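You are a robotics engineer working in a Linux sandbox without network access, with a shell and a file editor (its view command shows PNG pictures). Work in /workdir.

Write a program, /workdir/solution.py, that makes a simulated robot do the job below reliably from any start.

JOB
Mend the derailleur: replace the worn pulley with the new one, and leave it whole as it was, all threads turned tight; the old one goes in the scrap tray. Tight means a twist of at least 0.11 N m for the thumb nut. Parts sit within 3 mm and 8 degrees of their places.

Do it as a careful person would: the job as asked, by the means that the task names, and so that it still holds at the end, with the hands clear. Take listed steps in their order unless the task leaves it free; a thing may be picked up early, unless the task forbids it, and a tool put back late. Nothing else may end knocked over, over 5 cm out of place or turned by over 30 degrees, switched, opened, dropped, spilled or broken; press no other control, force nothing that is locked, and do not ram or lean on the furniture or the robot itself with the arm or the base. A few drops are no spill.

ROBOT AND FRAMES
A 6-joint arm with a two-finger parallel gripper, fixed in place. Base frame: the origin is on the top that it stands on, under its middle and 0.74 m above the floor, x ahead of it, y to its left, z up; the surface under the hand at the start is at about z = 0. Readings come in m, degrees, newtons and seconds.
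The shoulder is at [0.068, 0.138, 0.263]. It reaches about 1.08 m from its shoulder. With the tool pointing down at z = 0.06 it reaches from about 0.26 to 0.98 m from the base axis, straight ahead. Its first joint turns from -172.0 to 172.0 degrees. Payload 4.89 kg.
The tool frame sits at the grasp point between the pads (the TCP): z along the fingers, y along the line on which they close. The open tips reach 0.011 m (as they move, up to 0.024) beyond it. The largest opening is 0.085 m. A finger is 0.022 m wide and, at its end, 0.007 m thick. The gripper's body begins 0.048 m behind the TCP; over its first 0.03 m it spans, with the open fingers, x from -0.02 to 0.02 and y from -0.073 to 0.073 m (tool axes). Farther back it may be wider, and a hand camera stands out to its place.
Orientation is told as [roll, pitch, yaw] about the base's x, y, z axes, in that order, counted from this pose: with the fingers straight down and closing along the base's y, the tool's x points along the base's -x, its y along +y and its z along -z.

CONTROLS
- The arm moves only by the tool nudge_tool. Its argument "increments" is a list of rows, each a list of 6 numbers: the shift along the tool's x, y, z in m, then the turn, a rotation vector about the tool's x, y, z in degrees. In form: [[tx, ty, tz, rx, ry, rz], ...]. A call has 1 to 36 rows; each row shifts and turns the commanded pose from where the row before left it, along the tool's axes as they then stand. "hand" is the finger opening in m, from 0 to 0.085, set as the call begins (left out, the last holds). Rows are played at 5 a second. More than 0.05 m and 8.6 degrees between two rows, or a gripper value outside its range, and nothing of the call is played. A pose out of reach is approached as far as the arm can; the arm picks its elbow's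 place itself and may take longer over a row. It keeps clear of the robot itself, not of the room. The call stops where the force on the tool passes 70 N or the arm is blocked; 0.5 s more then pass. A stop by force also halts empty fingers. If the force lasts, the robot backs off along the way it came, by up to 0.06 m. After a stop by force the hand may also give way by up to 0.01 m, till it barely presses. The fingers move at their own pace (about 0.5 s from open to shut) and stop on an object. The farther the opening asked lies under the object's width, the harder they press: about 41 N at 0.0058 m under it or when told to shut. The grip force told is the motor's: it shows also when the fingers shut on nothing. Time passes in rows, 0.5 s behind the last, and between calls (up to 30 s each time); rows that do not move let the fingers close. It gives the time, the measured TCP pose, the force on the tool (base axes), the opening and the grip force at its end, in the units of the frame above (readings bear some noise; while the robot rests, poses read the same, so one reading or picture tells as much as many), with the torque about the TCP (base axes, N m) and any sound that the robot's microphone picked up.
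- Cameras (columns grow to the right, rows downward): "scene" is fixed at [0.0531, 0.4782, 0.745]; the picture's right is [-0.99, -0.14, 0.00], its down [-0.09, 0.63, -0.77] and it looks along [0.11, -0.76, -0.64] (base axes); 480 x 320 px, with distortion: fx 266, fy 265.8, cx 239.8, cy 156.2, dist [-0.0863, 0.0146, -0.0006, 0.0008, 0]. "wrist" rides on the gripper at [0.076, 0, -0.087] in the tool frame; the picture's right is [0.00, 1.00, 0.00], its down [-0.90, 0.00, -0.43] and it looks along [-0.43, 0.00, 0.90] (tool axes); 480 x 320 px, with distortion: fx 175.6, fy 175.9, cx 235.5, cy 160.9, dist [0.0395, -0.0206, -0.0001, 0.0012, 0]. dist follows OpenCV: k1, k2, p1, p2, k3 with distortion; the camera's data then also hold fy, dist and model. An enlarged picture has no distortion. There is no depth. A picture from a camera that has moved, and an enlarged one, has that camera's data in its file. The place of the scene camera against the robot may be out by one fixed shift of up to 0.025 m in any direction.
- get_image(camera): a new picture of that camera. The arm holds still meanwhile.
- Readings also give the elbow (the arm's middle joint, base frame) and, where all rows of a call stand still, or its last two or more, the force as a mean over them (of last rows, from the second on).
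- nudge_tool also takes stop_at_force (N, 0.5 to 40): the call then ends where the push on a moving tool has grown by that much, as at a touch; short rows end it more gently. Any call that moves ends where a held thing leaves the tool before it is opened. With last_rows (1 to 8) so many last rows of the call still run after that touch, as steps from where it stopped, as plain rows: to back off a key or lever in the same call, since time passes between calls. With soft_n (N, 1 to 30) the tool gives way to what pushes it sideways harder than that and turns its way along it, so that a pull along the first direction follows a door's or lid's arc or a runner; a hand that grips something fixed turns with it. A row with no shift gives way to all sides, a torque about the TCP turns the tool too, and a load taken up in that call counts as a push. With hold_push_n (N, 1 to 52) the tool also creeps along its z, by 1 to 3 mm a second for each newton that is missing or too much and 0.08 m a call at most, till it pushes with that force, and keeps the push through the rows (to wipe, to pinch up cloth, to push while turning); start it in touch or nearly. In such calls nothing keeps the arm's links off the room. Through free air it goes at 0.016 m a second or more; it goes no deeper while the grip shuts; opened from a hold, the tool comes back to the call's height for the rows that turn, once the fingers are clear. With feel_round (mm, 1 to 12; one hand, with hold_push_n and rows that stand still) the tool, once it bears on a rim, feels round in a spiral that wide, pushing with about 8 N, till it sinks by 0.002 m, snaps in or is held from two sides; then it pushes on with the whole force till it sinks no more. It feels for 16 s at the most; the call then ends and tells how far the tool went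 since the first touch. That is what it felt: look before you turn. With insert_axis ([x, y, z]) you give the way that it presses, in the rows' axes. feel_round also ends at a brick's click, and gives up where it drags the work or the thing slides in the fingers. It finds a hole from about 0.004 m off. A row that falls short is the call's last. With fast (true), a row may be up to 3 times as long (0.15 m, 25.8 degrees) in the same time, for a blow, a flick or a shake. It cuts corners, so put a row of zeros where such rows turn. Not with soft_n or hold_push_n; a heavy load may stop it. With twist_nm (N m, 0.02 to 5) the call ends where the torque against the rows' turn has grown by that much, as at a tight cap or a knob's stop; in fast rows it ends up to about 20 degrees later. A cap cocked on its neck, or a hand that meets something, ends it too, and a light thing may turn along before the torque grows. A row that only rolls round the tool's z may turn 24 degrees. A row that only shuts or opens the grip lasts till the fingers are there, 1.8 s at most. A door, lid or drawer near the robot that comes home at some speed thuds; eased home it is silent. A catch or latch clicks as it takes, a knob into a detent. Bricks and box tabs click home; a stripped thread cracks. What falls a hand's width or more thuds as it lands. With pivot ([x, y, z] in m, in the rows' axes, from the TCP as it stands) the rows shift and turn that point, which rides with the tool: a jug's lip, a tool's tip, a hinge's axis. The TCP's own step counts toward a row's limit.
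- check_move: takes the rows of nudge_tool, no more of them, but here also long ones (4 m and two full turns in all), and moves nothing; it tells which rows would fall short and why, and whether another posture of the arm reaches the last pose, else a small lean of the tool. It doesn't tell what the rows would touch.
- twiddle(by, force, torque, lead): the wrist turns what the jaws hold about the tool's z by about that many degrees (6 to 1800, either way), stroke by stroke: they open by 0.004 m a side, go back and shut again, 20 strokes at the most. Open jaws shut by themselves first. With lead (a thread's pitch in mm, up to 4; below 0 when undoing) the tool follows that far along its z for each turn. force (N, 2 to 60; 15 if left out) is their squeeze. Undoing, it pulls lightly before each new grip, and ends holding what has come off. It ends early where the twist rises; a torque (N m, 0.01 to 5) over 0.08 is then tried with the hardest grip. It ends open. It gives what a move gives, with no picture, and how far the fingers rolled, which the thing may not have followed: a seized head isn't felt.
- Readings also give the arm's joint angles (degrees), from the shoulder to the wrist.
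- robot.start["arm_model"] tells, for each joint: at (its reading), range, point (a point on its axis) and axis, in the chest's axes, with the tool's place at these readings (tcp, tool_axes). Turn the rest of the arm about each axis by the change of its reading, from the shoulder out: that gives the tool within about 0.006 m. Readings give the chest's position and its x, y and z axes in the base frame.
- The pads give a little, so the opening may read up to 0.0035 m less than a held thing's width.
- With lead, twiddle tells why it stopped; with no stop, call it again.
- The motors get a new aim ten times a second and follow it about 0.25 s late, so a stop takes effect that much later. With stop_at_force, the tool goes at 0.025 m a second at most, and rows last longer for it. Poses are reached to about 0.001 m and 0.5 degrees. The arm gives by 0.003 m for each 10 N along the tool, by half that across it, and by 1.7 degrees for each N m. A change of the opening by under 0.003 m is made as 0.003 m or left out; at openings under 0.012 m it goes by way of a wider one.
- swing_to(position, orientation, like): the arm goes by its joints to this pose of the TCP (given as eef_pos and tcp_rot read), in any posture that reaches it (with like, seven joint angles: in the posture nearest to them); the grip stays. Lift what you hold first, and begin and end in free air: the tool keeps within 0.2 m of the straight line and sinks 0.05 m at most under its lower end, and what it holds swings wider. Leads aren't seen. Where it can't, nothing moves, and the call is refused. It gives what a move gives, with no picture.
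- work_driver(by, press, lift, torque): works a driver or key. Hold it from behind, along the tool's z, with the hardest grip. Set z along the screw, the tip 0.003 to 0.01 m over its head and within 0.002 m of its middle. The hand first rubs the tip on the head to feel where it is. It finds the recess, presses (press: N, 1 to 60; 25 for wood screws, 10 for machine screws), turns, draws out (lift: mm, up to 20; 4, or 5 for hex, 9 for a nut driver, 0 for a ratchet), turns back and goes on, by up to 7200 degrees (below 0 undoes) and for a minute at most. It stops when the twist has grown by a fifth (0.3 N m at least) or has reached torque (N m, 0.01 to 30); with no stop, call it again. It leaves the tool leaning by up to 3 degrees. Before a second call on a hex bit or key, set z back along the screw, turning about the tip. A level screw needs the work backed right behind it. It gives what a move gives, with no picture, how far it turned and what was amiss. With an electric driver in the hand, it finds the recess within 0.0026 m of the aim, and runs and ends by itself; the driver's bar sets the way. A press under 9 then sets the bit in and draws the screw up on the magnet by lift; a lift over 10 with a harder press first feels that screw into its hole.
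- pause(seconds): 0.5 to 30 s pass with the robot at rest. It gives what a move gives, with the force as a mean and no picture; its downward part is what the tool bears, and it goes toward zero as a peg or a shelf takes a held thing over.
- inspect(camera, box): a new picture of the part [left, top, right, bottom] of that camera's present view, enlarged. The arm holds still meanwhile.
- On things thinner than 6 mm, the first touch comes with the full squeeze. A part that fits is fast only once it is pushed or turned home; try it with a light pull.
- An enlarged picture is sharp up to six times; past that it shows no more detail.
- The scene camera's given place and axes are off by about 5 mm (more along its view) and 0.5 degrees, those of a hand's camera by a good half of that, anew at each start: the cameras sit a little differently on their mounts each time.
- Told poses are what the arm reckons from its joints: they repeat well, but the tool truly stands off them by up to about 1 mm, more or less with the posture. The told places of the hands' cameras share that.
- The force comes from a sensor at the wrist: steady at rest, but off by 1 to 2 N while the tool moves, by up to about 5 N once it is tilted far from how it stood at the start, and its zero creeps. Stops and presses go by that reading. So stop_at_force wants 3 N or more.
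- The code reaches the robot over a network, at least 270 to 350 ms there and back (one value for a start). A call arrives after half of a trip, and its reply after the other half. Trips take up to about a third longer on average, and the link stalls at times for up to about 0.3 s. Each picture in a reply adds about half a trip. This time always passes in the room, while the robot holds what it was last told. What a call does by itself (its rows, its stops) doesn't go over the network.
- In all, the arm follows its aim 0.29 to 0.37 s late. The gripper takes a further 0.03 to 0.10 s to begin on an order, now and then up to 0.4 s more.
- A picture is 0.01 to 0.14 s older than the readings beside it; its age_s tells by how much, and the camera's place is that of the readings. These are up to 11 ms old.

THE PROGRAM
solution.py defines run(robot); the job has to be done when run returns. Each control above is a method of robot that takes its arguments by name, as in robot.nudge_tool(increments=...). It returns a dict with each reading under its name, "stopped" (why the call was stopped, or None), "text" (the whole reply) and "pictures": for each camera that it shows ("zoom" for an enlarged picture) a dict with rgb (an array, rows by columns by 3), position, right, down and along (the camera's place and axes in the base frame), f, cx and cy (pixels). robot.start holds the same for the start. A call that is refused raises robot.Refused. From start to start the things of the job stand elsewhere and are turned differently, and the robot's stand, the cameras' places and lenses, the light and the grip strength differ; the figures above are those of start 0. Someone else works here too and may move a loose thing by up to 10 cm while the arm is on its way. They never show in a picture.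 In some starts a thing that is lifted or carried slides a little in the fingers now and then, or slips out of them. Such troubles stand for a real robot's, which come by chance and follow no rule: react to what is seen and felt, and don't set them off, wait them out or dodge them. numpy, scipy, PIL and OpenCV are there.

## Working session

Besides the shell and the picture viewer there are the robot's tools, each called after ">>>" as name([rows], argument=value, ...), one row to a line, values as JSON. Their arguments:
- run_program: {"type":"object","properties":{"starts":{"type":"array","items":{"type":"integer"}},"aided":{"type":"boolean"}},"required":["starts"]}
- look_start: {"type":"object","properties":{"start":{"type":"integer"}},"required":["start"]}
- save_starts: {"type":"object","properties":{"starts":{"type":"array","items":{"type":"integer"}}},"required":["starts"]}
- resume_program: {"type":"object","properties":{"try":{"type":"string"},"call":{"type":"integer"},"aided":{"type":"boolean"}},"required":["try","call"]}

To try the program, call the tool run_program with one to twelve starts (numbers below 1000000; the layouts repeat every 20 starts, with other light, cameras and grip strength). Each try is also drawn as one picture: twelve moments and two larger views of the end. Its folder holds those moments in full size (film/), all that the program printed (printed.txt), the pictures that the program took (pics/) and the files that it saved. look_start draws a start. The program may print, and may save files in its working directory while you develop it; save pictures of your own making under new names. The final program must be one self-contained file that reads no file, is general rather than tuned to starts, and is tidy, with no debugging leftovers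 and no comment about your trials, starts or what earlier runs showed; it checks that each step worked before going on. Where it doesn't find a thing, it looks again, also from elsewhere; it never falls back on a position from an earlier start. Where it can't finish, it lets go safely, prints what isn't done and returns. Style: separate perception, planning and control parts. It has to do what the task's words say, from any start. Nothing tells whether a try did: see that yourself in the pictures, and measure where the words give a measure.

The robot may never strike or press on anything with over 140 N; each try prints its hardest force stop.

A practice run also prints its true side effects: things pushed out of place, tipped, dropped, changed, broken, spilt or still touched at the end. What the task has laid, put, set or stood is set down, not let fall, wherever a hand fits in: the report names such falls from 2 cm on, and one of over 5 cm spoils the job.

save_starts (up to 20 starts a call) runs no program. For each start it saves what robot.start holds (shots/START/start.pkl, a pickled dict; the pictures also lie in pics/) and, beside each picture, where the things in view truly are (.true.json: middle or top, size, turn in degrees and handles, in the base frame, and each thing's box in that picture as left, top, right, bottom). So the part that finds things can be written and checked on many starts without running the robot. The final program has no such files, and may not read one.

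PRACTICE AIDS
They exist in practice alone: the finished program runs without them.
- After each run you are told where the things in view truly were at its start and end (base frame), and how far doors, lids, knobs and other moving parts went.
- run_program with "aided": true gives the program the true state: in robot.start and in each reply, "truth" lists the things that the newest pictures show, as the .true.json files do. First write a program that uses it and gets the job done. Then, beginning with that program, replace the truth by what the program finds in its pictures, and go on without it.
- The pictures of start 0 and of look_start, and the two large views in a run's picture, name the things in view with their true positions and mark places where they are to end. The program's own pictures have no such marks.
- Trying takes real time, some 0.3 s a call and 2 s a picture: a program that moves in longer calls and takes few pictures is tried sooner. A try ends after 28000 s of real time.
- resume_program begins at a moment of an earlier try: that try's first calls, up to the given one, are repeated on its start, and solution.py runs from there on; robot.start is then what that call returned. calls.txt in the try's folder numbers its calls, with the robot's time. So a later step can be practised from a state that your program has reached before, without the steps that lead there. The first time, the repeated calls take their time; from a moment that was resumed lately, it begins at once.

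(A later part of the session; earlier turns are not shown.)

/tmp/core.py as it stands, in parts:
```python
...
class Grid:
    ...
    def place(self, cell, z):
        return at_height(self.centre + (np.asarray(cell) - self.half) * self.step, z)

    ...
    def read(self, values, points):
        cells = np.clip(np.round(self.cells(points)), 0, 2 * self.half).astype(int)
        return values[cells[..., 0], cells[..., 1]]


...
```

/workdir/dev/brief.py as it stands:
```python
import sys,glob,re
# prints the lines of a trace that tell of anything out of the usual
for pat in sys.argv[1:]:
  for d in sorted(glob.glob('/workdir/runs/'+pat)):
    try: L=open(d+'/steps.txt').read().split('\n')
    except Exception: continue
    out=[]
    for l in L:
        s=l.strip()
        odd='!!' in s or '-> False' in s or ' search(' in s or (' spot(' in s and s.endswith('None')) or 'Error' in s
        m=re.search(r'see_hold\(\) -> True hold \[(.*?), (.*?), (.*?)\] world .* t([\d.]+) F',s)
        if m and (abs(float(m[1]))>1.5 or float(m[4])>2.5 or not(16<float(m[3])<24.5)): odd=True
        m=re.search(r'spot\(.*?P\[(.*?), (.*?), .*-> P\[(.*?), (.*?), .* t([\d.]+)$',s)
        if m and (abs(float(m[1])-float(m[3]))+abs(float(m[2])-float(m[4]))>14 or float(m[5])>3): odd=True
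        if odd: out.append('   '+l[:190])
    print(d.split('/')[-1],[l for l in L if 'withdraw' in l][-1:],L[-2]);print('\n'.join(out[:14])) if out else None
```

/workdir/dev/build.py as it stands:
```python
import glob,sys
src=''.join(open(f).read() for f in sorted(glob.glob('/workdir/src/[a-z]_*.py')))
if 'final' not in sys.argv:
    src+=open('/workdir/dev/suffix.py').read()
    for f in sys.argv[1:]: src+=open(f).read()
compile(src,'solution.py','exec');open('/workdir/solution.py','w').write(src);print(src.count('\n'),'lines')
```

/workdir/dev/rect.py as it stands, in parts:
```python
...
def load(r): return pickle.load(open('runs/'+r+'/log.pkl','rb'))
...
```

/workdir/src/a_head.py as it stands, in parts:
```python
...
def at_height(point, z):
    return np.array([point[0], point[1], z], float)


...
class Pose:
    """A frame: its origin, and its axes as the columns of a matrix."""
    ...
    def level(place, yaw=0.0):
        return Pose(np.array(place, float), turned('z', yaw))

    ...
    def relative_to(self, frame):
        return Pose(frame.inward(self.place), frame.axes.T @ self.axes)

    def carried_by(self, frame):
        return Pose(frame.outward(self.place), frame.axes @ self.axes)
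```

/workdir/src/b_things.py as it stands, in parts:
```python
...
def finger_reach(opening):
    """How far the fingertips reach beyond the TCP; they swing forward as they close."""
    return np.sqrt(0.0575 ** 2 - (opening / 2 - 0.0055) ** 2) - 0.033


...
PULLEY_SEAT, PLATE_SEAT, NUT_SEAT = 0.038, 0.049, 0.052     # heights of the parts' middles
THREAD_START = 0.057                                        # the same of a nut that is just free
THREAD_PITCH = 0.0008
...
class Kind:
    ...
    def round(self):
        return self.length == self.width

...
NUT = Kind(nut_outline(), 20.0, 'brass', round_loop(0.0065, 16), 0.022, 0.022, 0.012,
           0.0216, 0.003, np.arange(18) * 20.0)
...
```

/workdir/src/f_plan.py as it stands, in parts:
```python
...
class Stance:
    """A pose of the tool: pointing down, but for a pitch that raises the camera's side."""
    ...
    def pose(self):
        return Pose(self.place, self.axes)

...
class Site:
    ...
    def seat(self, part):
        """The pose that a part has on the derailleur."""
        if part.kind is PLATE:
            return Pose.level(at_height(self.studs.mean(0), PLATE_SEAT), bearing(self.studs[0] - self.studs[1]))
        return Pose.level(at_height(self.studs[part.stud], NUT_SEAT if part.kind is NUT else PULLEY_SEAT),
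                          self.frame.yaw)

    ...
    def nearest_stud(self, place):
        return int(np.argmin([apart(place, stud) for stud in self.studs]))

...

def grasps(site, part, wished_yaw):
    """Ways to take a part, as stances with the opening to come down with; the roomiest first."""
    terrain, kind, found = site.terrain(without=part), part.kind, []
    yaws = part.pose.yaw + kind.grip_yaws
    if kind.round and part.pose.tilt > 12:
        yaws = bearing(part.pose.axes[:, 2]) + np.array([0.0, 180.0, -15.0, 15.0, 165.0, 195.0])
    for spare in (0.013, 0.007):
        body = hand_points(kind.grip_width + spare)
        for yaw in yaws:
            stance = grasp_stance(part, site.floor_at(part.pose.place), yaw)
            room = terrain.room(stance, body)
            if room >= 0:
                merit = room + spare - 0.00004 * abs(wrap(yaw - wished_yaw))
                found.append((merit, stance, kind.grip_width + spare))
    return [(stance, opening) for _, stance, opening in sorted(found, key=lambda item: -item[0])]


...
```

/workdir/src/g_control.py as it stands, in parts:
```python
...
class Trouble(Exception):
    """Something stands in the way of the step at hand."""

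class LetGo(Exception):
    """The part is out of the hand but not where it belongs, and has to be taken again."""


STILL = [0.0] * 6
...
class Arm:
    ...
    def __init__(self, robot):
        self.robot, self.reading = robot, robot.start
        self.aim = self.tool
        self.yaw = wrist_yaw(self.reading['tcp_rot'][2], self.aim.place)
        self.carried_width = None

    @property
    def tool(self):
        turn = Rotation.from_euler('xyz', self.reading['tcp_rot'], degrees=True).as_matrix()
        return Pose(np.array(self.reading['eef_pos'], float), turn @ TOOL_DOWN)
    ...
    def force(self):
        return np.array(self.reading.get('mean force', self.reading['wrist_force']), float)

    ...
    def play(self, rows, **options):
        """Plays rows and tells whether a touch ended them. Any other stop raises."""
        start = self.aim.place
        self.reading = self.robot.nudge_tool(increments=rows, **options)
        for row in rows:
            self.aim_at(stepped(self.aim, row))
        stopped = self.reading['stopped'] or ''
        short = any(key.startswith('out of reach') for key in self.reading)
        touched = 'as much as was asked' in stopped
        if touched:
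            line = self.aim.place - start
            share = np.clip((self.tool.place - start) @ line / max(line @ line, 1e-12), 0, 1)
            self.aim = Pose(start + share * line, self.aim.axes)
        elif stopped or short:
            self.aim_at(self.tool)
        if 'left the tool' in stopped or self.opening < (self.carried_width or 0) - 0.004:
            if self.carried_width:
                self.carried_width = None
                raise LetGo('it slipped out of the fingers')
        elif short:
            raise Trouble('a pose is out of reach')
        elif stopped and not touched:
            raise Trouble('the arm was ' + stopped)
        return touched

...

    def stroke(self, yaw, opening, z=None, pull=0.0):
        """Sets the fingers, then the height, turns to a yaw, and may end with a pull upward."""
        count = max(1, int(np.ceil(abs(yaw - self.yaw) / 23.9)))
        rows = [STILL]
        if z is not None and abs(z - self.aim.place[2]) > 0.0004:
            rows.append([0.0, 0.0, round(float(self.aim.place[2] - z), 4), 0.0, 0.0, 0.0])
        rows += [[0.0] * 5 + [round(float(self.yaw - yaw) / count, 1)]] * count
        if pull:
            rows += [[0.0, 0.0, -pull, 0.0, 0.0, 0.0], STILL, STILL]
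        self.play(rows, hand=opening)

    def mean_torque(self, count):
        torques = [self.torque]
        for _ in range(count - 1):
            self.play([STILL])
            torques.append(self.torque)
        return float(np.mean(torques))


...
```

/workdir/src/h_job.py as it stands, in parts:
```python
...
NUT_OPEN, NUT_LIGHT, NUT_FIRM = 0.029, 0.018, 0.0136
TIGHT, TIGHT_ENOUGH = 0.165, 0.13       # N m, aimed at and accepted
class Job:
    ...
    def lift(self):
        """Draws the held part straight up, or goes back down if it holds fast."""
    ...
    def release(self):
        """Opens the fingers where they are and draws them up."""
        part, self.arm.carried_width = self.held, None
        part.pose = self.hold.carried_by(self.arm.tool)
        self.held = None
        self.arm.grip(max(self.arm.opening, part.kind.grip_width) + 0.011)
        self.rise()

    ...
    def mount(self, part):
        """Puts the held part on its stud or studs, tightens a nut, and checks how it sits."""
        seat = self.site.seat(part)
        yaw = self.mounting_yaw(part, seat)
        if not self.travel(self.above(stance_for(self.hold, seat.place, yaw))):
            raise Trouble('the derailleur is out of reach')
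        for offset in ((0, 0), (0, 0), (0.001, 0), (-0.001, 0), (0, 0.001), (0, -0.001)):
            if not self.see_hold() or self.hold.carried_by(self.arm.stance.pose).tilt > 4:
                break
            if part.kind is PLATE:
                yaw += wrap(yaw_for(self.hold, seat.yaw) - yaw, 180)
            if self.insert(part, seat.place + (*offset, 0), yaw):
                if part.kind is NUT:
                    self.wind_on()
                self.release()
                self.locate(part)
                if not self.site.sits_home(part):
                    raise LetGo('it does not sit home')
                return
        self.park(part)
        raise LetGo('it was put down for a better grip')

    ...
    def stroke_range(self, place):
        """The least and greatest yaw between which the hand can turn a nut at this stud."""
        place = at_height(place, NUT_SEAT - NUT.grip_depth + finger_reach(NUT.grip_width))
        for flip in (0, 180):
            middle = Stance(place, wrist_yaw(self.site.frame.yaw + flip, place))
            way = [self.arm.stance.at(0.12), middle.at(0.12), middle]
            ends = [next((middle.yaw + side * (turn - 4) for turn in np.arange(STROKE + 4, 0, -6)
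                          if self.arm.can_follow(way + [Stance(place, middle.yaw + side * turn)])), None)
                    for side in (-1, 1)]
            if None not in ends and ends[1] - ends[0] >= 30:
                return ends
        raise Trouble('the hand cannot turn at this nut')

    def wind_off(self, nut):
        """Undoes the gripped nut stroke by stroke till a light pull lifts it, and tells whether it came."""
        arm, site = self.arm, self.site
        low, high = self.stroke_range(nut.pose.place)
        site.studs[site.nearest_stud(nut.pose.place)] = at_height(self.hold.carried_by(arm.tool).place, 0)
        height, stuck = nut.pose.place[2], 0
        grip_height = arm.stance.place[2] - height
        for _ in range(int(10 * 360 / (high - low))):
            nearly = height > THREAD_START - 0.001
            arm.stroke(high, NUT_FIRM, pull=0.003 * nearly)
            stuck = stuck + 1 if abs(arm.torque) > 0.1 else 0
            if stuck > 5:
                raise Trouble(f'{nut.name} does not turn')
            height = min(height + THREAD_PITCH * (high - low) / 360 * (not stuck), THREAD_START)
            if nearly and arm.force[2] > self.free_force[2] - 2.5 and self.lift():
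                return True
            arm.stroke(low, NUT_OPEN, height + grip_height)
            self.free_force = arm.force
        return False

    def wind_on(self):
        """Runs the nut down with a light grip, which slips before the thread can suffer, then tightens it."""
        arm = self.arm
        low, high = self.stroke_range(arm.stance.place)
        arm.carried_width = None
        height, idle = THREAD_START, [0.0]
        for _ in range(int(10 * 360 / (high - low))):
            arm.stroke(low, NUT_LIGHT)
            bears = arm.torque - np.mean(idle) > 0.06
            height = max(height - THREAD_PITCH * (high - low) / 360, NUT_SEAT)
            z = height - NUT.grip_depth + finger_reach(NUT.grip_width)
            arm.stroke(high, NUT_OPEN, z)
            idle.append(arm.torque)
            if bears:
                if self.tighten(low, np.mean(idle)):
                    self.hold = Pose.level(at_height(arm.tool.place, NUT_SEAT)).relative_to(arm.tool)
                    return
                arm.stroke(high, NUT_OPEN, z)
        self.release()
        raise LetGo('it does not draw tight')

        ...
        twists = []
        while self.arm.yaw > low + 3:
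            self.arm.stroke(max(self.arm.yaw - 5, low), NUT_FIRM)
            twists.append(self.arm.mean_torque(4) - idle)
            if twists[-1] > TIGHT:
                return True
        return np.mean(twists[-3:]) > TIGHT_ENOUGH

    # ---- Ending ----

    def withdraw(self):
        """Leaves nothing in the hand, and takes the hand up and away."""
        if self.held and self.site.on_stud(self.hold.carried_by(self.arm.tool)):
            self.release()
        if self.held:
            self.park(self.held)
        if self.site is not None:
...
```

```bash
cd /workdir && python - <<'E'
p='src/g_control.py';s=open(p).read()
s=s.replace('''class LetGo(Exception):''','''class Jolt(Trouble):
    """The arm has stopped itself at a sudden force."""


class LetGo(Exception):''')
s=s.replace('''            raise Trouble('the arm was ' + stopped)''','''            raise Jolt('the arm was ' + stopped)''')
a=s.index("    def stroke(self");b=s.index("    def mean_torque")
s=s[:a]+'''    def stroke(self, yaw, opening, place=None, pull=0.0):
        """Sets the fingers, then the place, turns to a yaw, and may end with a pull upward.
        Tells whether it ran through: a rare jolt as the fingers shut only costs the stroke."""
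        count = max(1, int(np.ceil(abs(yaw - self.yaw) / 23.9)))
        rows = [STILL] + ([] if place is None else self.rows([Stance(place, self.yaw)], 0.005, 8))
        rows += [[0.0] * 5 + [round(float(self.yaw - yaw) / count, 1)]] * count
        if pull:
            rows += [[0.0, 0.0, -pull, 0.0, 0.0, 0.0], STILL, STILL]
        try:
            self.play(rows, hand=opening)
        except Jolt:
            self.jolts += 1
            if self.jolts > 4:
                raise
            return False
        return True

'''+s[b:]
s=s.replace('''        self.carried_width = None

    @property
    def tool''','''        self.carried_width = None
        self.jolts = 0

    @property
    def tool''')
open(p,'w').write(s)

p='src/h_job.py';s=open(p).read()
a=s.index("    def wind_off(self");b=s.index("    # ---- Ending")
s=s[:a]+'''    def wind_off(self, nut):
        """Undoes the gripped nut stroke by stroke till a light pull lifts it, and tells whether it came."""
        arm, site = self.arm, self.site
        low, high = self.stroke_range(nut.pose.place)
        stud = site.studs[site.nearest_stud(nut.pose.place)]
        stud[:2] = self.hold.carried_by(arm.tool).place[:2]
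        height, stuck = nut.pose.place[2], 0
        for _ in range(int(10 * 360 / (high - low))):
            nearly = height > THREAD_START - 0.001
            if arm.stroke(high, NUT_FIRM, pull=0.003 * nearly):
                stuck = stuck + 1 if abs(arm.torque) > 0.1 else 0
                if stuck > 5:
                    raise Trouble(f'{nut.name} does not turn')
                height = min(height + THREAD_PITCH * (high - low) / 360 * (not stuck), THREAD_START)
                if nearly and arm.force[2] > self.free_force[2] - 2.5 and self.lift():
                    return True
            arm.stroke(low, NUT_OPEN, nut_grip(stud, height))
            self.free_force = arm.force
        return False

    def wind_on(self, stud):
        """Runs the nut down with a light grip, which slips before the thread can suffer, then tightens it."""
        arm = self.arm
        low, high = self.stroke_range(stud)
        arm.carried_width = None
        height, idle = THREAD_START, []
        for _ in range(int(10 * 360 / (high - low))):
            twist = arm.torque if arm.stroke(low, NUT_LIGHT) else 0.0
            twist = arm.torque
            height = max(height - THREAD_PITCH * (high - low) / 360, NUT_SEAT)
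            arm.stroke(high, NUT_OPEN, nut_grip(stud, height))
            idle.append(arm.torque)
            if twist - np.mean(idle) > 0.07:
                if self.tighten(low, np.mean(idle)):
                    self.hold = Pose.level(at_height(stud, NUT_SEAT)).relative_to(arm.tool)
                    return
                arm.stroke(high, NUT_OPEN, nut_grip(stud, height))
        self.release()
        raise LetGo('it does not draw tight')

    def tighten(self, low, idle):
        """Turns on in small steps with the hardest grip while the twist stays up; tells whether it got tight."""
        twists = []
        while self.arm.yaw > low + 3 and self.arm.stroke(max(self.arm.yaw - 5, low), NUT_FIRM):
            twists.append(self.arm.mean_torque(4) - idle)
            if twists[-1] > TIGHT:
                return True
            if len(twists) > 1 and twists[-1] < 0.07:
                return False
        return len(twists) > 3 and np.mean(twists[-3:]) > TIGHT_ENOUGH

'''.replace('''            twist = arm.torque if arm.stroke(low, NUT_LIGHT) else 0.0
''','''            arm.stroke(low, NUT_LIGHT)
''')+s[b:]
s=s.replace("self.wind_on()","self.wind_on(seat.place)")
s=s.replace("place = at_height(place, NUT_SEAT - NUT.grip_depth + finger_reach(NUT.grip_width))","place = nut_grip(place, NUT_SEAT)")
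open(p,'w').write(s)
p='src/f_plan.py';s=open(p).read()
s=s.replace('''def grasps(site''','''def nut_grip(stud, height):
    """The TCP's place for turning a nut whose middle is at this height on a stud."""
    return at_height(stud, height - NUT.grip_depth + finger_reach(NUT.grip_width))


def grasps(site''')
open(p,'w').write(s)
E
python dev/build.py
```

```text
1689 lines
```

>>> run_program(starts=[203,204,205,206,207,208,209,210,211,212,213,218])

```text
start 203: the program ran to its end; ended at 921 s after 501 calls; force stops 0; side effects: none; picture: runs/014_start203/film.png
truly, at the start (base frame, m): upper pulley middle [0.351, -0.478, 0.038], turned 135.0 degrees; new pulley middle [0.5, -0.599, 0.005], turned -34.0 degrees; cage plate middle [0.375, -0.502, 0.049], turned 135.0 degrees; thumb nut middle [0.399, -0.526, 0.052], turned 135.0 degrees; thumb nut middle [0.351, -0.478, 0.052], turned 135.0 degrees; worn pulley middle [0.399, -0.526, 0.038], turned 135.0 degrees; scrap tray top [0.573, -0.694, 0.004], turned 31.0 degrees; leaflet middle [0.189, -0.657, 0.133], turned 150.0 degrees
truly, at the end (base frame, m): upper pulley middle [0.351, -0.478, 0.038], turned 135.0 degrees; new pulley middle [0.399, -0.526, 0.038], turned -20.0 degrees; cage plate middle [0.375, -0.502, 0.049], turned 135.0 degrees; thumb nut middle [0.399, -0.526, 0.052], turned -153.0 degrees; thumb nut middle [0.351, -0.478, 0.052], turned -113.0 degrees; worn pulley middle [0.572, -0.696, 0.009], turned 97.0 degrees; scrap tray top [0.573, -0.694, 0.004], turned 31.0 degrees; scrap tray middle [0.573, -0.694, 0.014], turned 31.0 degrees; leaflet middle [0.189, -0.657, 0.133], turned 150.0 degrees
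The derailleur is mended.

start 204: the program ran to its end; ended at 218 s after 144 calls; force stops 0; side effects: none; picture: runs/014_start204/film.png
truly, at the start (base frame, m): upper pulley middle [0.286, -0.14, 0.038], turned 180.0 degrees; new pulley middle [0.468, -0.131, 0.005], turned 44.0 degrees; cage plate middle [0.32, -0.14, 0.049], turned 180.0 degrees; thumb nut middle [0.354, -0.14, 0.052], turned 180.0 degrees; thumb nut middle [0.286, -0.14, 0.052], turned 180.0 degrees; worn pulley middle [0.354, -0.14, 0.038], turned 180.0 degrees; scrap tray top [0.579, -0.133, 0.004], turned 98.0 degrees; leaflet middle [0.329, -0.385, 0.133], turned -170.0 degrees
truly, at the end (base frame, m): upper pulley middle [0.286, -0.14, 0.038], turned 180.0 degrees; new pulley middle [0.468, -0.131, 0.005], turned 44.0 degrees; cage plate middle [0.32, -0.14, 0.049], turned 180.0 degrees; thumb nut middle [0.354, -0.057, 0.006], turned -180.0 degrees; thumb nut middle [0.286, -0.14, 0.052], turned 180.0 degrees; worn pulley middle [0.354, -0.14, 0.038], turned 180.0 degrees; scrap tray top [0.579, -0.133, 0.004], turned 98.0 degrees; scrap tray middle [0.579, -0.133, 0.014], turned 98.0 degrees; leaflet middle [0.329, -0.385, 0.133], turned -170.0 degrees
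Stopped: the hand cannot turn at this nut. Not done: take off the second thumb nut; take off the cage plate; check where the scrap tray is; lay the worn pulley in the scrap tray; fit the new pulley; put the cage plate back; put back and tighten the second thumb nut; put back and tighten the first thumb nut; check the scrap tray.

start 205: the program ran to its end; ended at 936 s after 532 calls; force stops 0; side effects: none; picture: runs/014_start205/film.png
truly, at the start (base frame, m): upper pulley middle [0.386, -0.19, 0.038], turned 180.0 degrees; new pulley middle [0.534, -0.166, 0.005], turned 103.0 degrees; cage plate middle [0.42, -0.19, 0.049], turned 180.0 degrees; thumb nut middle [0.454, -0.19, 0.052], turned 180.0 degrees; thumb nut middle [0.386, -0.19, 0.052], turned 180.0 degrees; worn pulley middle [0.454, -0.19, 0.038], turned 180.0 degrees; scrap tray top [0.645, -0.106, 0.004], turned 100.0 degrees; leaflet middle [0.305, -0.407, 0.133], turned 166.0 degrees
truly, at the end (base frame, m): upper pulley middle [0.386, -0.19, 0.038], turned 179.0 degrees; new pulley middle [0.454, -0.19, 0.038], turned 90.0 degrees; cage plate middle [0.42, -0.19, 0.049], turned -180.0 degrees; thumb nut middle [0.454, -0.19, 0.052], turned -87.0 degrees; thumb nut middle [0.386, -0.19, 0.052], turned -147.0 degrees; worn pulley middle [0.646, -0.107, 0.009], turned 165.0 degrees; scrap tray top [0.645, -0.106, 0.004], turned 100.0 degrees; scrap tray middle [0.645, -0.106, 0.014], turned 100.0 degrees
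the second thumb nut: it slipped out of the fingers
The derailleur is mended.

start 206: the program ran to its end; ended at 933 s after 511 calls; force stops 0; side effects: none; picture: runs/014_start206/film.png
truly, at the start (base frame, m): upper pulley middle [0.336, -0.19, 0.038], turned 180.0 degrees; new pulley middle [0.527, -0.115, 0.005], turned 71.0 degrees; cage plate middle [0.37, -0.19, 0.049], turned 180.0 degrees; thumb nut middle [0.404, -0.19, 0.052], turned 180.0 degrees; thumb nut middle [0.336, -0.19, 0.052], turned 180.0 degrees; worn pulley middle [0.404, -0.19, 0.038], turned 180.0 degrees; scrap tray top [0.626, -0.168, 0.004], turned -99.0 degrees; leaflet middle [0.368, -0.407, 0.133], turned -164.0 degrees
truly, at the end (base frame, m): upper pulley middle [0.336, -0.19, 0.038], turned -180.0 degrees; new pulley middle [0.404, -0.19, 0.038], turned 75.0 degrees; cage plate middle [0.37, -0.19, 0.049], turned 180.0 degrees; thumb nut middle [0.404, -0.19, 0.052], turned -108.0 degrees; thumb nut middle [0.336, -0.19, 0.052], turned -87.0 degrees; worn pulley middle [0.628, -0.17, 0.009], turned 151.0 degrees; scrap tray top [0.626, -0.168, 0.004], turned -98.0 degrees; scrap tray middle [0.626, -0.168, 0.014], turned -98.0 degrees; leaflet middle [0.368, -0.407, 0.133], turned -164.0 degrees
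The derailleur is mended.

start 207: the program ran to its end; ended at 1147 s after 654 calls; force stops 0; side effects: none; picture: runs/014_start207/film.png
truly, at the start (base frame, m): upper pulley middle [0.422, -0.407, 0.038], turned 135.0 degrees; new pulley middle [0.528, -0.642, 0.005], turned 152.0 degrees; cage plate middle [0.446, -0.431, 0.049], turned 135.0 degrees; thumb nut middle [0.47, -0.455, 0.052], turned 135.0 degrees; thumb nut middle [0.422, -0.407, 0.052], turned 135.0 degrees; worn pulley middle [0.47, -0.455, 0.038], turned 135.0 degrees; scrap tray top [0.672, -0.629, 0.004], turned 135.0 degrees
truly, at the end (base frame, m): upper pulley middle [0.421, -0.408, 0.038], turned 135.0 degrees; cage plate middle [0.445, -0.431, 0.049], turned 135.0 degrees; worn pulley middle [0.671, -0.63, 0.009], turned -159.0 degrees; scrap tray top [0.672, -0.629, 0.004], turned 135.0 degrees; scrap tray middle [0.672, -0.629, 0.014], turned 135.0 degrees; leaflet middle [0.306, -0.64, 0.133], turned 135.0 degrees
The derailleur is mended.

start 208: the program ran to its end; ended at 941 s after 540 calls; force stops 0; side effects: none; picture: runs/014_start208/film.png
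truly, at the start (base frame, m): upper pulley middle [0.422, -0.407, 0.038], turned 135.0 degrees; new pulley middle [0.534, -0.531, 0.005], turned 173.0 degrees; cage plate middle [0.446, -0.431, 0.049], turned 135.0 degrees; thumb nut middle [0.47, -0.455, 0.052], turned 135.0 degrees; thumb nut middle [0.422, -0.407, 0.052], turned 135.0 degrees; worn pulley middle [0.47, -0.455, 0.038], turned 135.0 degrees; scrap tray top [0.672, -0.629, 0.004], turned 135.0 degrees
truly, at the end (base frame, m): upper pulley middle [0.421, -0.407, 0.038], turned 135.0 degrees; new pulley middle [0.469, -0.456, 0.038], turned 94.0 degrees; cage plate middle [0.446, -0.431, 0.049], turned 135.0 degrees; thumb nut middle [0.47, -0.455, 0.052], turned -132.0 degrees; thumb nut middle [0.422, -0.407, 0.052], turned -132.0 degrees; worn pulley middle [0.672, -0.629, 0.009], turned -156.0 degrees; scrap tray top [0.672, -0.629, 0.004], turned 135.0 degrees; scrap tray middle [0.672, -0.629, 0.014], turned 135.0 degrees
The derailleur is mended.

start 209: the program ran to its end; ended at 927 s after 525 calls; force stops 0; side effects: none; picture: runs/014_start209/film.png
truly, at the start (base frame, m): upper pulley middle [0.336, -0.09, 0.038], turned 180.0 degrees; new pulley middle [0.428, 0.002, 0.005], turned 154.0 degrees; cage plate middle [0.37, -0.09, 0.049], turned 180.0 degrees; thumb nut middle [0.404, -0.09, 0.052], turned 180.0 degrees; thumb nut middle [0.336, -0.09, 0.052], turned 180.0 degrees; worn pulley middle [0.404, -0.09, 0.038], turned 180.0 degrees; scrap tray top [0.575, -0.099, 0.004], turned 44.0 degrees; leaflet middle [0.337, -0.39, 0.133], turned -176.0 degrees
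truly, at the end (base frame, m): upper pulley middle [0.336, -0.09, 0.038], turned -180.0 degrees; new pulley middle [0.404, -0.09, 0.038], turned -172.0 degrees; cage plate middle [0.37, -0.09, 0.049], turned 180.0 degrees; thumb nut middle [0.404, -0.09, 0.052], turned -63.0 degrees; thumb nut middle [0.336, -0.09, 0.052], turned -67.0 degrees; worn pulley middle [0.575, -0.101, 0.009], turned 109.0 degrees; scrap tray top [0.575, -0.099, 0.004], turned 44.0 degrees; scrap tray middle [0.575, -0.099, 0.014], turned 44.0 degrees; leaflet middle [0.337, -0.39, 0.133], turned -176.0 degrees
The derailleur is mended.

start 210: the program ran to its end; ended at 898 s after 492 calls; force stops 0; side effects: none; picture: runs/014_start210/film.png
truly, at the start (base frame, m): upper pulley middle [0.336, -0.14, 0.038], turned 180.0 degrees; new pulley middle [0.53, -0.08, 0.005], turned 162.0 degrees; cage plate middle [0.37, -0.14, 0.049], turned 180.0 degrees; thumb nut middle [0.404, -0.14, 0.052], turned 180.0 degrees; thumb nut middle [0.336, -0.14, 0.052], turned 180.0 degrees; worn pulley middle [0.404, -0.14, 0.038], turned 180.0 degrees; scrap tray top [0.67, -0.12, 0.004], turned 180.0 degrees; leaflet middle [0.33, -0.396, 0.133], turned -179.0 degrees; scrap tray middle [0.67, -0.12, 0.014], turned 180.0 degrees
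truly, at the end (base frame, m): upper pulley middle [0.336, -0.14, 0.038], turned 180.0 degrees; new pulley middle [0.404, -0.14, 0.038], turned 74.0 degrees; cage plate middle [0.37, -0.14, 0.049], turned -180.0 degrees; thumb nut middle [0.404, -0.14, 0.052], turned -167.0 degrees; thumb nut middle [0.336, -0.14, 0.052], turned -63.0 degrees; worn pulley middle [0.67, -0.121, 0.009], turned -114.0 degrees; scrap tray top [0.67, -0.12, 0.004], turned 180.0 degrees; scrap tray middle [0.67, -0.12, 0.014], turned 180.0 degrees
The derailleur is mended.

start 211: the program ran to its end; ended at 903 s after 494 calls; force stops 0; side effects: none; picture: runs/014_start211/film.png
truly, at the start (base frame, m): upper pulley middle [0.286, -0.19, 0.038], turned 180.0 degrees; new pulley middle [0.463, -0.18, 0.005], turned -88.0 degrees; cage plate middle [0.32, -0.19, 0.049], turned 180.0 degrees; thumb nut middle [0.354, -0.19, 0.052], turned 180.0 degrees; thumb nut middle [0.286, -0.19, 0.052], turned 180.0 degrees; worn pulley middle [0.354, -0.19, 0.038], turned 180.0 degrees; scrap tray top [0.62, -0.17, 0.004], turned 180.0 degrees; scrap tray middle [0.62, -0.17, 0.014], turned 180.0 degrees; leaflet middle [0.345, -0.464, 0.133], turned 167.0 degrees
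truly, at the end (base frame, m): upper pulley middle [0.286, -0.19, 0.038], turned 180.0 degrees; new pulley middle [0.354, -0.19, 0.038], turned -172.0 degrees; cage plate middle [0.32, -0.19, 0.049], turned -180.0 degrees; thumb nut middle [0.354, -0.19, 0.052], turned -81.0 degrees; thumb nut middle [0.286, -0.19, 0.052], turned -87.0 degrees; worn pulley middle [0.62, -0.17, 0.009], turned -114.0 degrees; scrap tray top [0.62, -0.17, 0.004], turned 180.0 degrees; scrap tray middle [0.62, -0.17, 0.014], turned 180.0 degrees; leaflet middle [0.345, -0.464, 0.133], turned 167.0 degrees
The derailleur is mended.

start 212: the program ran to its end; ended at 878 s after 508 calls; force stops 0; side effects: none; picture: runs/014_start212/film.png
truly, at the start (base frame, m): upper pulley middle [0.19, 0.586, 0.038], turned -90.0 degrees; new pulley middle [0.154, 0.76, 0.005], turned 4.0 degrees; cage plate middle [0.19, 0.62, 0.049], turned -90.0 degrees; thumb nut middle [0.19, 0.654, 0.052], turned -90.0 degrees; thumb nut middle [0.19, 0.586, 0.052], turned -90.0 degrees; worn pulley middle [0.19, 0.654, 0.038], turned -90.0 degrees; scrap tray top [0.264, 0.769, 0.004], turned 91.0 degrees; lid middle [0.53, 0.02, 0.173], turned -70.0 degrees; spray can middle [0.53, 0.02, 0.089], turned -70.0 degrees; leaflet middle [0.49, 0.569, 0.133], turned -85.0 degrees
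truly, at the end (base frame, m): upper pulley middle [0.19, 0.586, 0.038], turned -90.0 degrees; new pulley middle [0.19, 0.654, 0.038], turned -96.0 degrees; cage plate middle [0.19, 0.62, 0.049], turned -90.0 degrees; thumb nut middle [0.19, 0.654, 0.052], turned -57.0 degrees; thumb nut middle [0.19, 0.586, 0.052], turned -57.0 degrees; worn pulley middle [0.264, 0.767, 0.009], turned -24.0 degrees; scrap tray top [0.264, 0.769, 0.004], turned 91.0 degrees; scrap tray middle [0.264, 0.769, 0.014], turned 91.0 degrees; leaflet middle [0.49, 0.569, 0.133], turned -85.0 degrees
The derailleur is mended.

start 213: the program ran to its end; ended at 900 s after 518 calls; force stops 0; side effects: none; picture: runs/014_start213/film.png
truly, at the start (base frame, m): upper pulley middle [0.139, -0.266, 0.038], turned 135.0 degrees; new pulley middle [0.26, -0.335, 0.005], turned 119.0 degrees; cage plate middle [0.163, -0.29, 0.049], turned 135.0 degrees; thumb nut middle [0.187, -0.314, 0.052], turned 135.0 degrees; thumb nut middle [0.139, -0.266, 0.052], turned 135.0 degrees; worn pulley middle [0.187, -0.314, 0.038], turned 135.0 degrees; scrap tray top [0.389, -0.488, 0.004], turned 135.0 degrees; leaflet middle [0.002, -0.421, 0.133], turned 134.0 degrees
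truly, at the end (base frame, m): upper pulley middle [0.138, -0.266, 0.038], turned 135.0 degrees; new pulley middle [0.187, -0.314, 0.038], turned 77.0 degrees; cage plate middle [0.162, -0.29, 0.049], turned 135.0 degrees; thumb nut middle [0.187, -0.314, 0.052], turned -130.0 degrees; thumb nut middle [0.139, -0.266, 0.052], turned -133.0 degrees; worn pulley middle [0.389, -0.489, 0.009], turned -157.0 degrees; scrap tray top [0.389, -0.488, 0.004], turned 135.0 degrees; scrap tray middle [0.389, -0.488, 0.014], turned 135.0 degrees; leaflet middle [0.002, -0.421, 0.133], turned 134.0 degrees
The derailleur is mended.

start 218: the program ran to its end; ended at 942 s after 513 calls; force stops 0; side effects: none; picture: runs/014_start218/film.png
truly, at the start (base frame, m): upper pulley middle [0.139, -0.266, 0.038], turned 135.0 degrees; new pulley middle [0.362, -0.276, 0.005], turned 52.0 degrees; cage plate middle [0.163, -0.29, 0.049], turned 135.0 degrees; thumb nut middle [0.187, -0.314, 0.052], turned 135.0 degrees; thumb nut middle [0.139, -0.266, 0.052], turned 135.0 degrees; worn pulley middle [0.187, -0.314, 0.038], turned 135.0 degrees; scrap tray top [0.389, -0.488, 0.004], turned 135.0 degrees; scrap tray middle [0.389, -0.488, 0.014], turned 135.0 degrees; leaflet middle [0.0, -0.483, 0.133], turned 136.0 degrees
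truly, at the end (base frame, m): upper pulley middle [0.138, -0.266, 0.038], turned 135.0 degrees; new pulley middle [0.187, -0.314, 0.038], turned -36.0 degrees; cage plate middle [0.162, -0.29, 0.049], turned 135.0 degrees; thumb nut middle [0.187, -0.314, 0.052], turned -153.0 degrees; thumb nut middle [0.139, -0.266, 0.052], turned -129.0 degrees; worn pulley middle [0.388, -0.488, 0.009], turned -159.0 degrees; scrap tray top [0.389, -0.488, 0.004], turned 135.0 degrees; scrap tray middle [0.389, -0.488, 0.014], turned 135.0 degrees; leaflet middle [0.0, -0.483, 0.133], turned 136.0 degrees
The derailleur is mended.
```

```bash
cd /workdir && python dev/brief.py '014*'
```

```text
014_start203 ['#500 t916 withdraw() -> None'] cpu 15 s
014_start204 ['#143 t206 withdraw() -> None'] cpu 6 s
   #115 t206 move(second thumb nut, g) !! Trouble('the hand cannot turn at this nut')
    #115 t206 take(second thumb nut) !! Trouble('the hand cannot turn at this nut')
014_start205 ['#531 t931 withdraw() -> None'] cpu 15 s
    #193 t373 park(second thumb nut) !! LetGo('it slipped out of the fingers')
     #193 t373 set_down(second thumb nut, [387.2, -106.7, 0.0], 36) !! LetGo('it slipped out of the fingers')
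    #197 t377 search(second thumb nut) -> None
     #281 t485 insert(new pulley, [455.4, -190.7, 38.0], 0.005277) -> False
014_start206 ['#510 t928 withdraw() -> None'] cpu 14 s
      #420 t756 tighten(-35.88, 0) -> False
014_start207 ['#653 t1142 withdraw() -> None'] cpu 15 s
      #192 t377 lift() -> False
     #273 t495 see_hold() -> True hold [1.8, -0.5, 17.8] world P[468.4, -454.3, 67.7] y175.9 t0.6 F[0.0, -0.3, 0.0] w0.0483 g34.9
     #274 t495 insert(new pulley, [469.5, -454.6, 38.0], -45.05) -> False
      #278 t503 see_hold() -> True hold [1.8, -0.1, 17.7] world P[469.5, -454.5, 46.7] y-151.4 t0.6 F[-0.8, -0.1, 0.6] w0.0483 g35.5
     #280 t506 see_hold() -> True hold [1.8, -0.1, 17.7] world P[469.7, -454.5, 68.4] y-151.4 t0.6 F[0.0, 0.1, -0.7] w0.0483 g35.2
     #281 t506 insert(new pulley, [469.5, -454.6, 38.0], -45.05) -> False
      #285 t514 see_hold() -> True hold [2.1, -0.4, 17.7] world P[469.1, -454.6, 46.7] y-151.4 t0.6 F[0.0, 0.4, 0.6] w0.0483 g34.6
     #287 t517 see_hold() -> True hold [2.0, -0.4, 18.0] world P[469.0, -454.7, 68.0] y-151.4 t0.6 F[-0.4, -0.6, -0.4] w0.0483 g35.4
     #288 t517 insert(new pulley, [470.5, -454.6, 38.0], -45.05) -> False
      #294 t528 see_hold() -> True hold [2.1, -0.1, 17.8] world P[470.0, -454.8, 47.2] y-118.7 t0.6 F[-1.4, 0.0, 0.9] w0.0483 g35.5
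     #296 t531 see_hold() -> True hold [1.7, -0.2, 17.9] world P[470.4, -454.8, 68.3] y-118.7 t0.6 F[0.1, -0.6, -0.2] w0.0483 g35.3
      #301 t539 see_hold() -> True hold [1.9, -0.6, 17.7] world P[468.7, -454.6, 38.4] y-85.9 t0.4 F[1.6, 1.9, 3.2] w0.0483 g35.5
      #507 t935 tighten(-81.05, 0.006667) -> False
      #526 t962 tighten(-81.05, 0.007097) -> False
014_start208 ['#539 t936 withdraw() -> None'] cpu 16 s
     #270 t469 insert(new pulley, [469.4, -455.2, 38.0], -45.14) -> False
     #280 t483 insert(new pulley, [469.4, -455.2, 38.0], -45.14) -> False
     #287 t494 insert(new pulley, [470.4, -455.2, 38.0], -45.14) -> False
014_start209 ['#524 t922 withdraw() -> None'] cpu 15 s
     #250 t450 spot(new pulley, P[423.7, 2.0, 12.0] y0.0 t0.0) -> None
     #251 t450 search(new pulley) -> None
014_start210 ['#491 t893 withdraw() -> None'] cpu 15 s
014_start211 ['#493 t898 withdraw() -> None'] cpu 16 s
      #242 t436 see_hold() -> True hold [-1.9, 0.1, 18.6] world P[620.3, -169.2, 39.4] y114.9 t0.9 F[-0.9, 0.3, -0.7] w0.0487 g43.2
014_start212 ['#507 t872 withdraw() -> None'] cpu 15 s
      #424 t720 tighten(54.08, -0.001667) -> False
      #481 t840 tighten(54.08, -1.156e-19) -> False
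014_start213 ['#517 t895 withdraw() -> None'] cpu 15 s
      #201 t374 see_hold() -> True hold [0.1, 0.2, 25.1] world P[288.9, -199.6, 38.8] y42.3 t0.1 F[-0.3, 0.1, -0.3] w0.0216 g31.9
     #276 t472 insert(new pulley, [186.5, -313.8, 38.0], -45.06) -> False
014_start218 ['#512 t937 withdraw() -> None'] cpu 15 s
```

```bash
cd /workdir && tail -12 runs/014_start204/steps.txt | cut -c1-200; python - <<'E'
import pickle,numpy as np
L=pickle.load(open('/workdir/runs/014_start204/log.pkl','rb'))
for i in range(120,len(L)):
    n,k,r=L[i]
    if n=='check_move': print(i,np.round(np.array(k['increments'])*[1e3,1e3,1e3,1,1,1]).astype(int).tolist()[-2:],{a:str(b)[:260] for a,b in r.items() if 'short' in a or 'posture' in a or 'lean' in a})
E
```

```text
  #40 t40 grip(first thumb nut, S[354.4, -140.5, 73.2] y-36.3 p0, 0.029) -> True
   #43 t47 see_hold() -> True hold [-0.2, -0.4, 21.0] world P[354.2, -140.7, 52.0] y2.2 t0.4 F[0.53, -0.11, 0.87] w0.0216 g43.2
  #44 t47 wind_off(first thumb nut) -> True
   #105 t193 lift() -> True
 #106 t195 park(first thumb nut) -> None
  #106 t195 set_down(first thumb nut, [354.6, -56.8, 0.0], 35.7) -> True
   #109 t198 see_hold() -> True hold [0.7, -0.6, 21.2] world P[353.6, -56.9, 41.8] y82.3 t0.3 F[0.6, -0.8, 0.3] w0.0216 g43.6
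   #114 t206 spot(first thumb nut, P[354.5, -57.7, 5.6] y82.3 t0.3) -> P[354.0, -57.6, 6.0] y82.5 t0.0
#115 t206 move(second thumb nut, g) !! Trouble('the hand cannot turn at this nut')
 #115 t206 take(second thumb nut) !! Trouble('the hand cannot turn at this nut')
#143 t206 withdraw() -> None
cpu 6 s
120 [[0, 0, 47, 0, 0, 0], [0, 0, 0, 0, 0, 10]] {'would fall short': "row 3, 4 (row 3: the arm would meet the robot's body; short by 0.023 m and 0.0 degrees; no clear posture reaches the last pose from here; it does with the tool turned by [-15.0, 3.0, 0.0] degrees about the base axes)"}
121 [[0, 0, 47, 0, 0, 0], [0, 0, 0, 0, 0, 4]] {'would fall short': "row 3, 4 (row 3: the arm would meet the robot's body; short by 0.023 m and 0.0 degrees; no clear posture reaches the last pose from here; it does with the tool turned by [-15.0, 1.0, 0.0] degrees about the base axes)"}
122 [[0, 0, 47, 0, 0, 0], [0, 0, 0, 0, 0, -40]] {'would fall short': "row 3, 4 (row 3: the arm would meet the robot's body; short by 0.023 m and 0.0 degrees; no clear posture reaches the last pose from here; it does with the tool turned by [-12.0, -10.0, 0.0] degrees about the base axes)"}
123 [[0, 0, 47, 0, 0, 0], [0, 0, 0, 0, 0, -34]] {'would fall short': "row 3, 4 (row 3: the arm would meet the robot's body; short by 0.023 m and 0.0 degrees; no clear posture reaches the last pose from here; it does with the tool turned by [-12.0, -8.0, 0.0] degrees about the base axes)"}
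124 [[0, 0, 47, 0, 0, 0], [0, 0, 0, 0, 0, -28]] {'would fall short': "row 3, 4 (row 3: the arm would meet the robot's body; short by 0.023 m and 0.0 degrees; no clear posture reaches the last pose from here; it does with the tool turned by [-13.0, -7.0, 0.0] degrees about the base axes)"}
125 [[0, 0, 47, 0, 0, 0], [0, 0, 0, 0, 0, -22]] {'would fall short': "row 3, 4 (row 3: the arm would meet the robot's body; short by 0.023 m and 0.0 degrees; no clear posture reaches the last pose from here; it does with the tool turned by [-14.0, -6.0, 0.0] degrees about the base axes)"}
126 [[0, 0, 47, 0, 0, 0], [0, 0, 0, 0, 0, -16]] {'would fall short': "row 3, 4 (row 3: the arm would meet the robot's body; short by 0.023 m and 0.0 degrees; no clear posture reaches the last pose from here; it does with the tool turned by [-14.0, -4.0, 0.0] degrees about the base axes)"}
127 [[0, 0, 47, 0, 0, 0], [0, 0, 0, 0, 0, -10]] {'would fall short': "row 3, 4 (row 3: the arm would meet the robot's body; short by 0.023 m and 0.0 degrees; no clear posture reaches the last pose from here; it does with the tool turned by [-15.0, -3.0, 0.0] degrees about the base axes)"}
128 [[0, 0, 47, 0, 0, 0], [0, 0, 0, 0, 0, -4]] {'would fall short': "row 3, 4 (row 3: the arm would meet the robot's body; short by 0.023 m and 0.0 degrees; no clear posture reaches the last pose from here; it does with the tool turned by [-15.0, -1.0, 0.0] degrees about the base axes)"}
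129 [[0, 0, 47, 0, 0, 0], [0, 0, 0, 0, 0, 40]] {'would fall short': "row 7, 8 (row 7: the arm would meet the robot's body; short by 0.023 m and 0.0 degrees; another posture of the arm reaches the last pose)"}
130 [[0, 0, 47, 0, 0, 0], [0, 0, 0, 0, 0, 34]] {'would fall short': "row 7, 8 (row 7: the arm would meet the robot's body; short by 0.023 m and 0.0 degrees; no clear posture reaches the last pose from here; it does with the tool turned by [3.0, -15.0, 0.0] degrees about the base axes)"}
131 [[0, 0, 47, 0, 0, 0], [0, 0, 0, 0, 0, 28]] {'would fall short': "row 7, 8 (row 7: the arm would meet the robot's body; short by 0.023 m and 0.0 degrees; no clear posture reaches the last pose from here; it does with the tool turned by [13.0, -7.0, 0.0] degrees about the base axes)"}
132 [[0, 0, 47, 0, 0, 0], [0, 0, 0, 0, 0, 22]] {'would fall short': "row 7, 8 (row 7: the arm would meet the robot's body; short by 0.023 m and 0.0 degrees; no clear posture reaches the last pose from here; it does with the tool turned by [14.0, -6.0, 0.0] degrees about the base axes)"}
133 [[0, 0, 47, 0, 0, 0], [0, 0, 0, 0, 0, 16]] {'would fall short': "row 7, 8 (row 7: the arm would meet the robot's body; short by 0.023 m and 0.0 degrees; no clear posture reaches the last pose from here; it does with the tool turned by [14.0, -4.0, 0.0] degrees about the base axes)"}
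134 [[0, 0, 47, 0, 0, 0], [0, 0, 0, 0, 0, 10]] {'would fall short': "row 7, 8 (row 7: the arm would meet the robot's body; short by 0.023 m and 0.0 degrees; no clear posture reaches the last pose from here; it does with the tool turned by [15.0, -3.0, 0.0] degrees about the base axes)"}
135 [[0, 0, 47, 0, 0, 0], [0, 0, 0, 0, 0, 4]] {'would fall short': "row 7, 8 (row 7: the arm would meet the robot's body; short by 0.023 m and 0.0 degrees; no clear posture reaches the last pose from here; it does with the tool turned by [15.0, -1.0, 0.0] degrees about the base axes)"}
136 [[0, 0, 47, 0, 0, 0], [0, 0, 0, 0, 0, -40]] {'would fall short': "row 7, 8 (row 7: the arm would meet the robot's body; short by 0.023 m and 0.0 degrees; no clear posture reaches the last pose from here; it does with the tool turned by [12.0, 10.0, 0.0] degrees about the base axes)"}
137 [[0, 0, 47, 0, 0, 0], [0, 0, 0, 0, 0, -34]] {'would fall short': "row 7, 8 (row 7: the arm would meet the robot's body; short by 0.023 m and 0.0 degrees; no clear posture reaches the last pose from here; it does with the tool turned by [12.0, 8.0, 0.0] degrees about the base axes)"}
138 [[0, 0, 47, 0, 0, 0], [0, 0, 0, 0, 0, -28]] {'would fall short': "row 7, 8 (row 7: the arm would meet the robot's body; short by 0.023 m and 0.0 degrees; no clear posture reaches the last pose from here; it does with the tool turned by [13.0, 7.0, 0.0] degrees about the base axes)"}
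139 [[0, 0, 47, 0, 0, 0], [0, 0, 0, 0, 0, -22]] {'would fall short': "row 7, 8 (row 7: the arm would meet the robot's body; short by 0.023 m and 0.0 degrees; no clear posture reaches the last pose from here; it does with the tool turned by [14.0, 6.0, 0.0] degrees about the base axes)"}
140 [[0, 0, 47, 0, 0, 0], [0, 0, 0, 0, 0, -16]] {'would fall short': "row 7, 8 (row 7: the arm would meet the robot's body; short by 0.023 m and 0.0 degrees; no clear posture reaches the last pose from here; it does with the tool turned by [14.0, 4.0, 0.0] degrees about the base axes)"}
141 [[0, 0, 47, 0, 0, 0], [0, 0, 0, 0, 0, -10]] {'would fall short': "row 7, 8 (row 7: the arm would meet the robot's body; short by 0.023 m and 0.0 degrees; no clear posture reaches the last pose from here; it does with the tool turned by [15.0, 3.0, 0.0] degrees about the base axes)"}
142 [[0, 0, 47, 0, 0, 0], [0, 0, 0, 0, 0, -4]] {'would fall short': "row 7, 8 (row 7: the arm would meet the robot's body; short by 0.023 m and 0.0 degrees; no clear posture reaches the last pose from here; it does with the tool turned by [15.0, 1.0, 0.0] degrees about the base axes)"}
```

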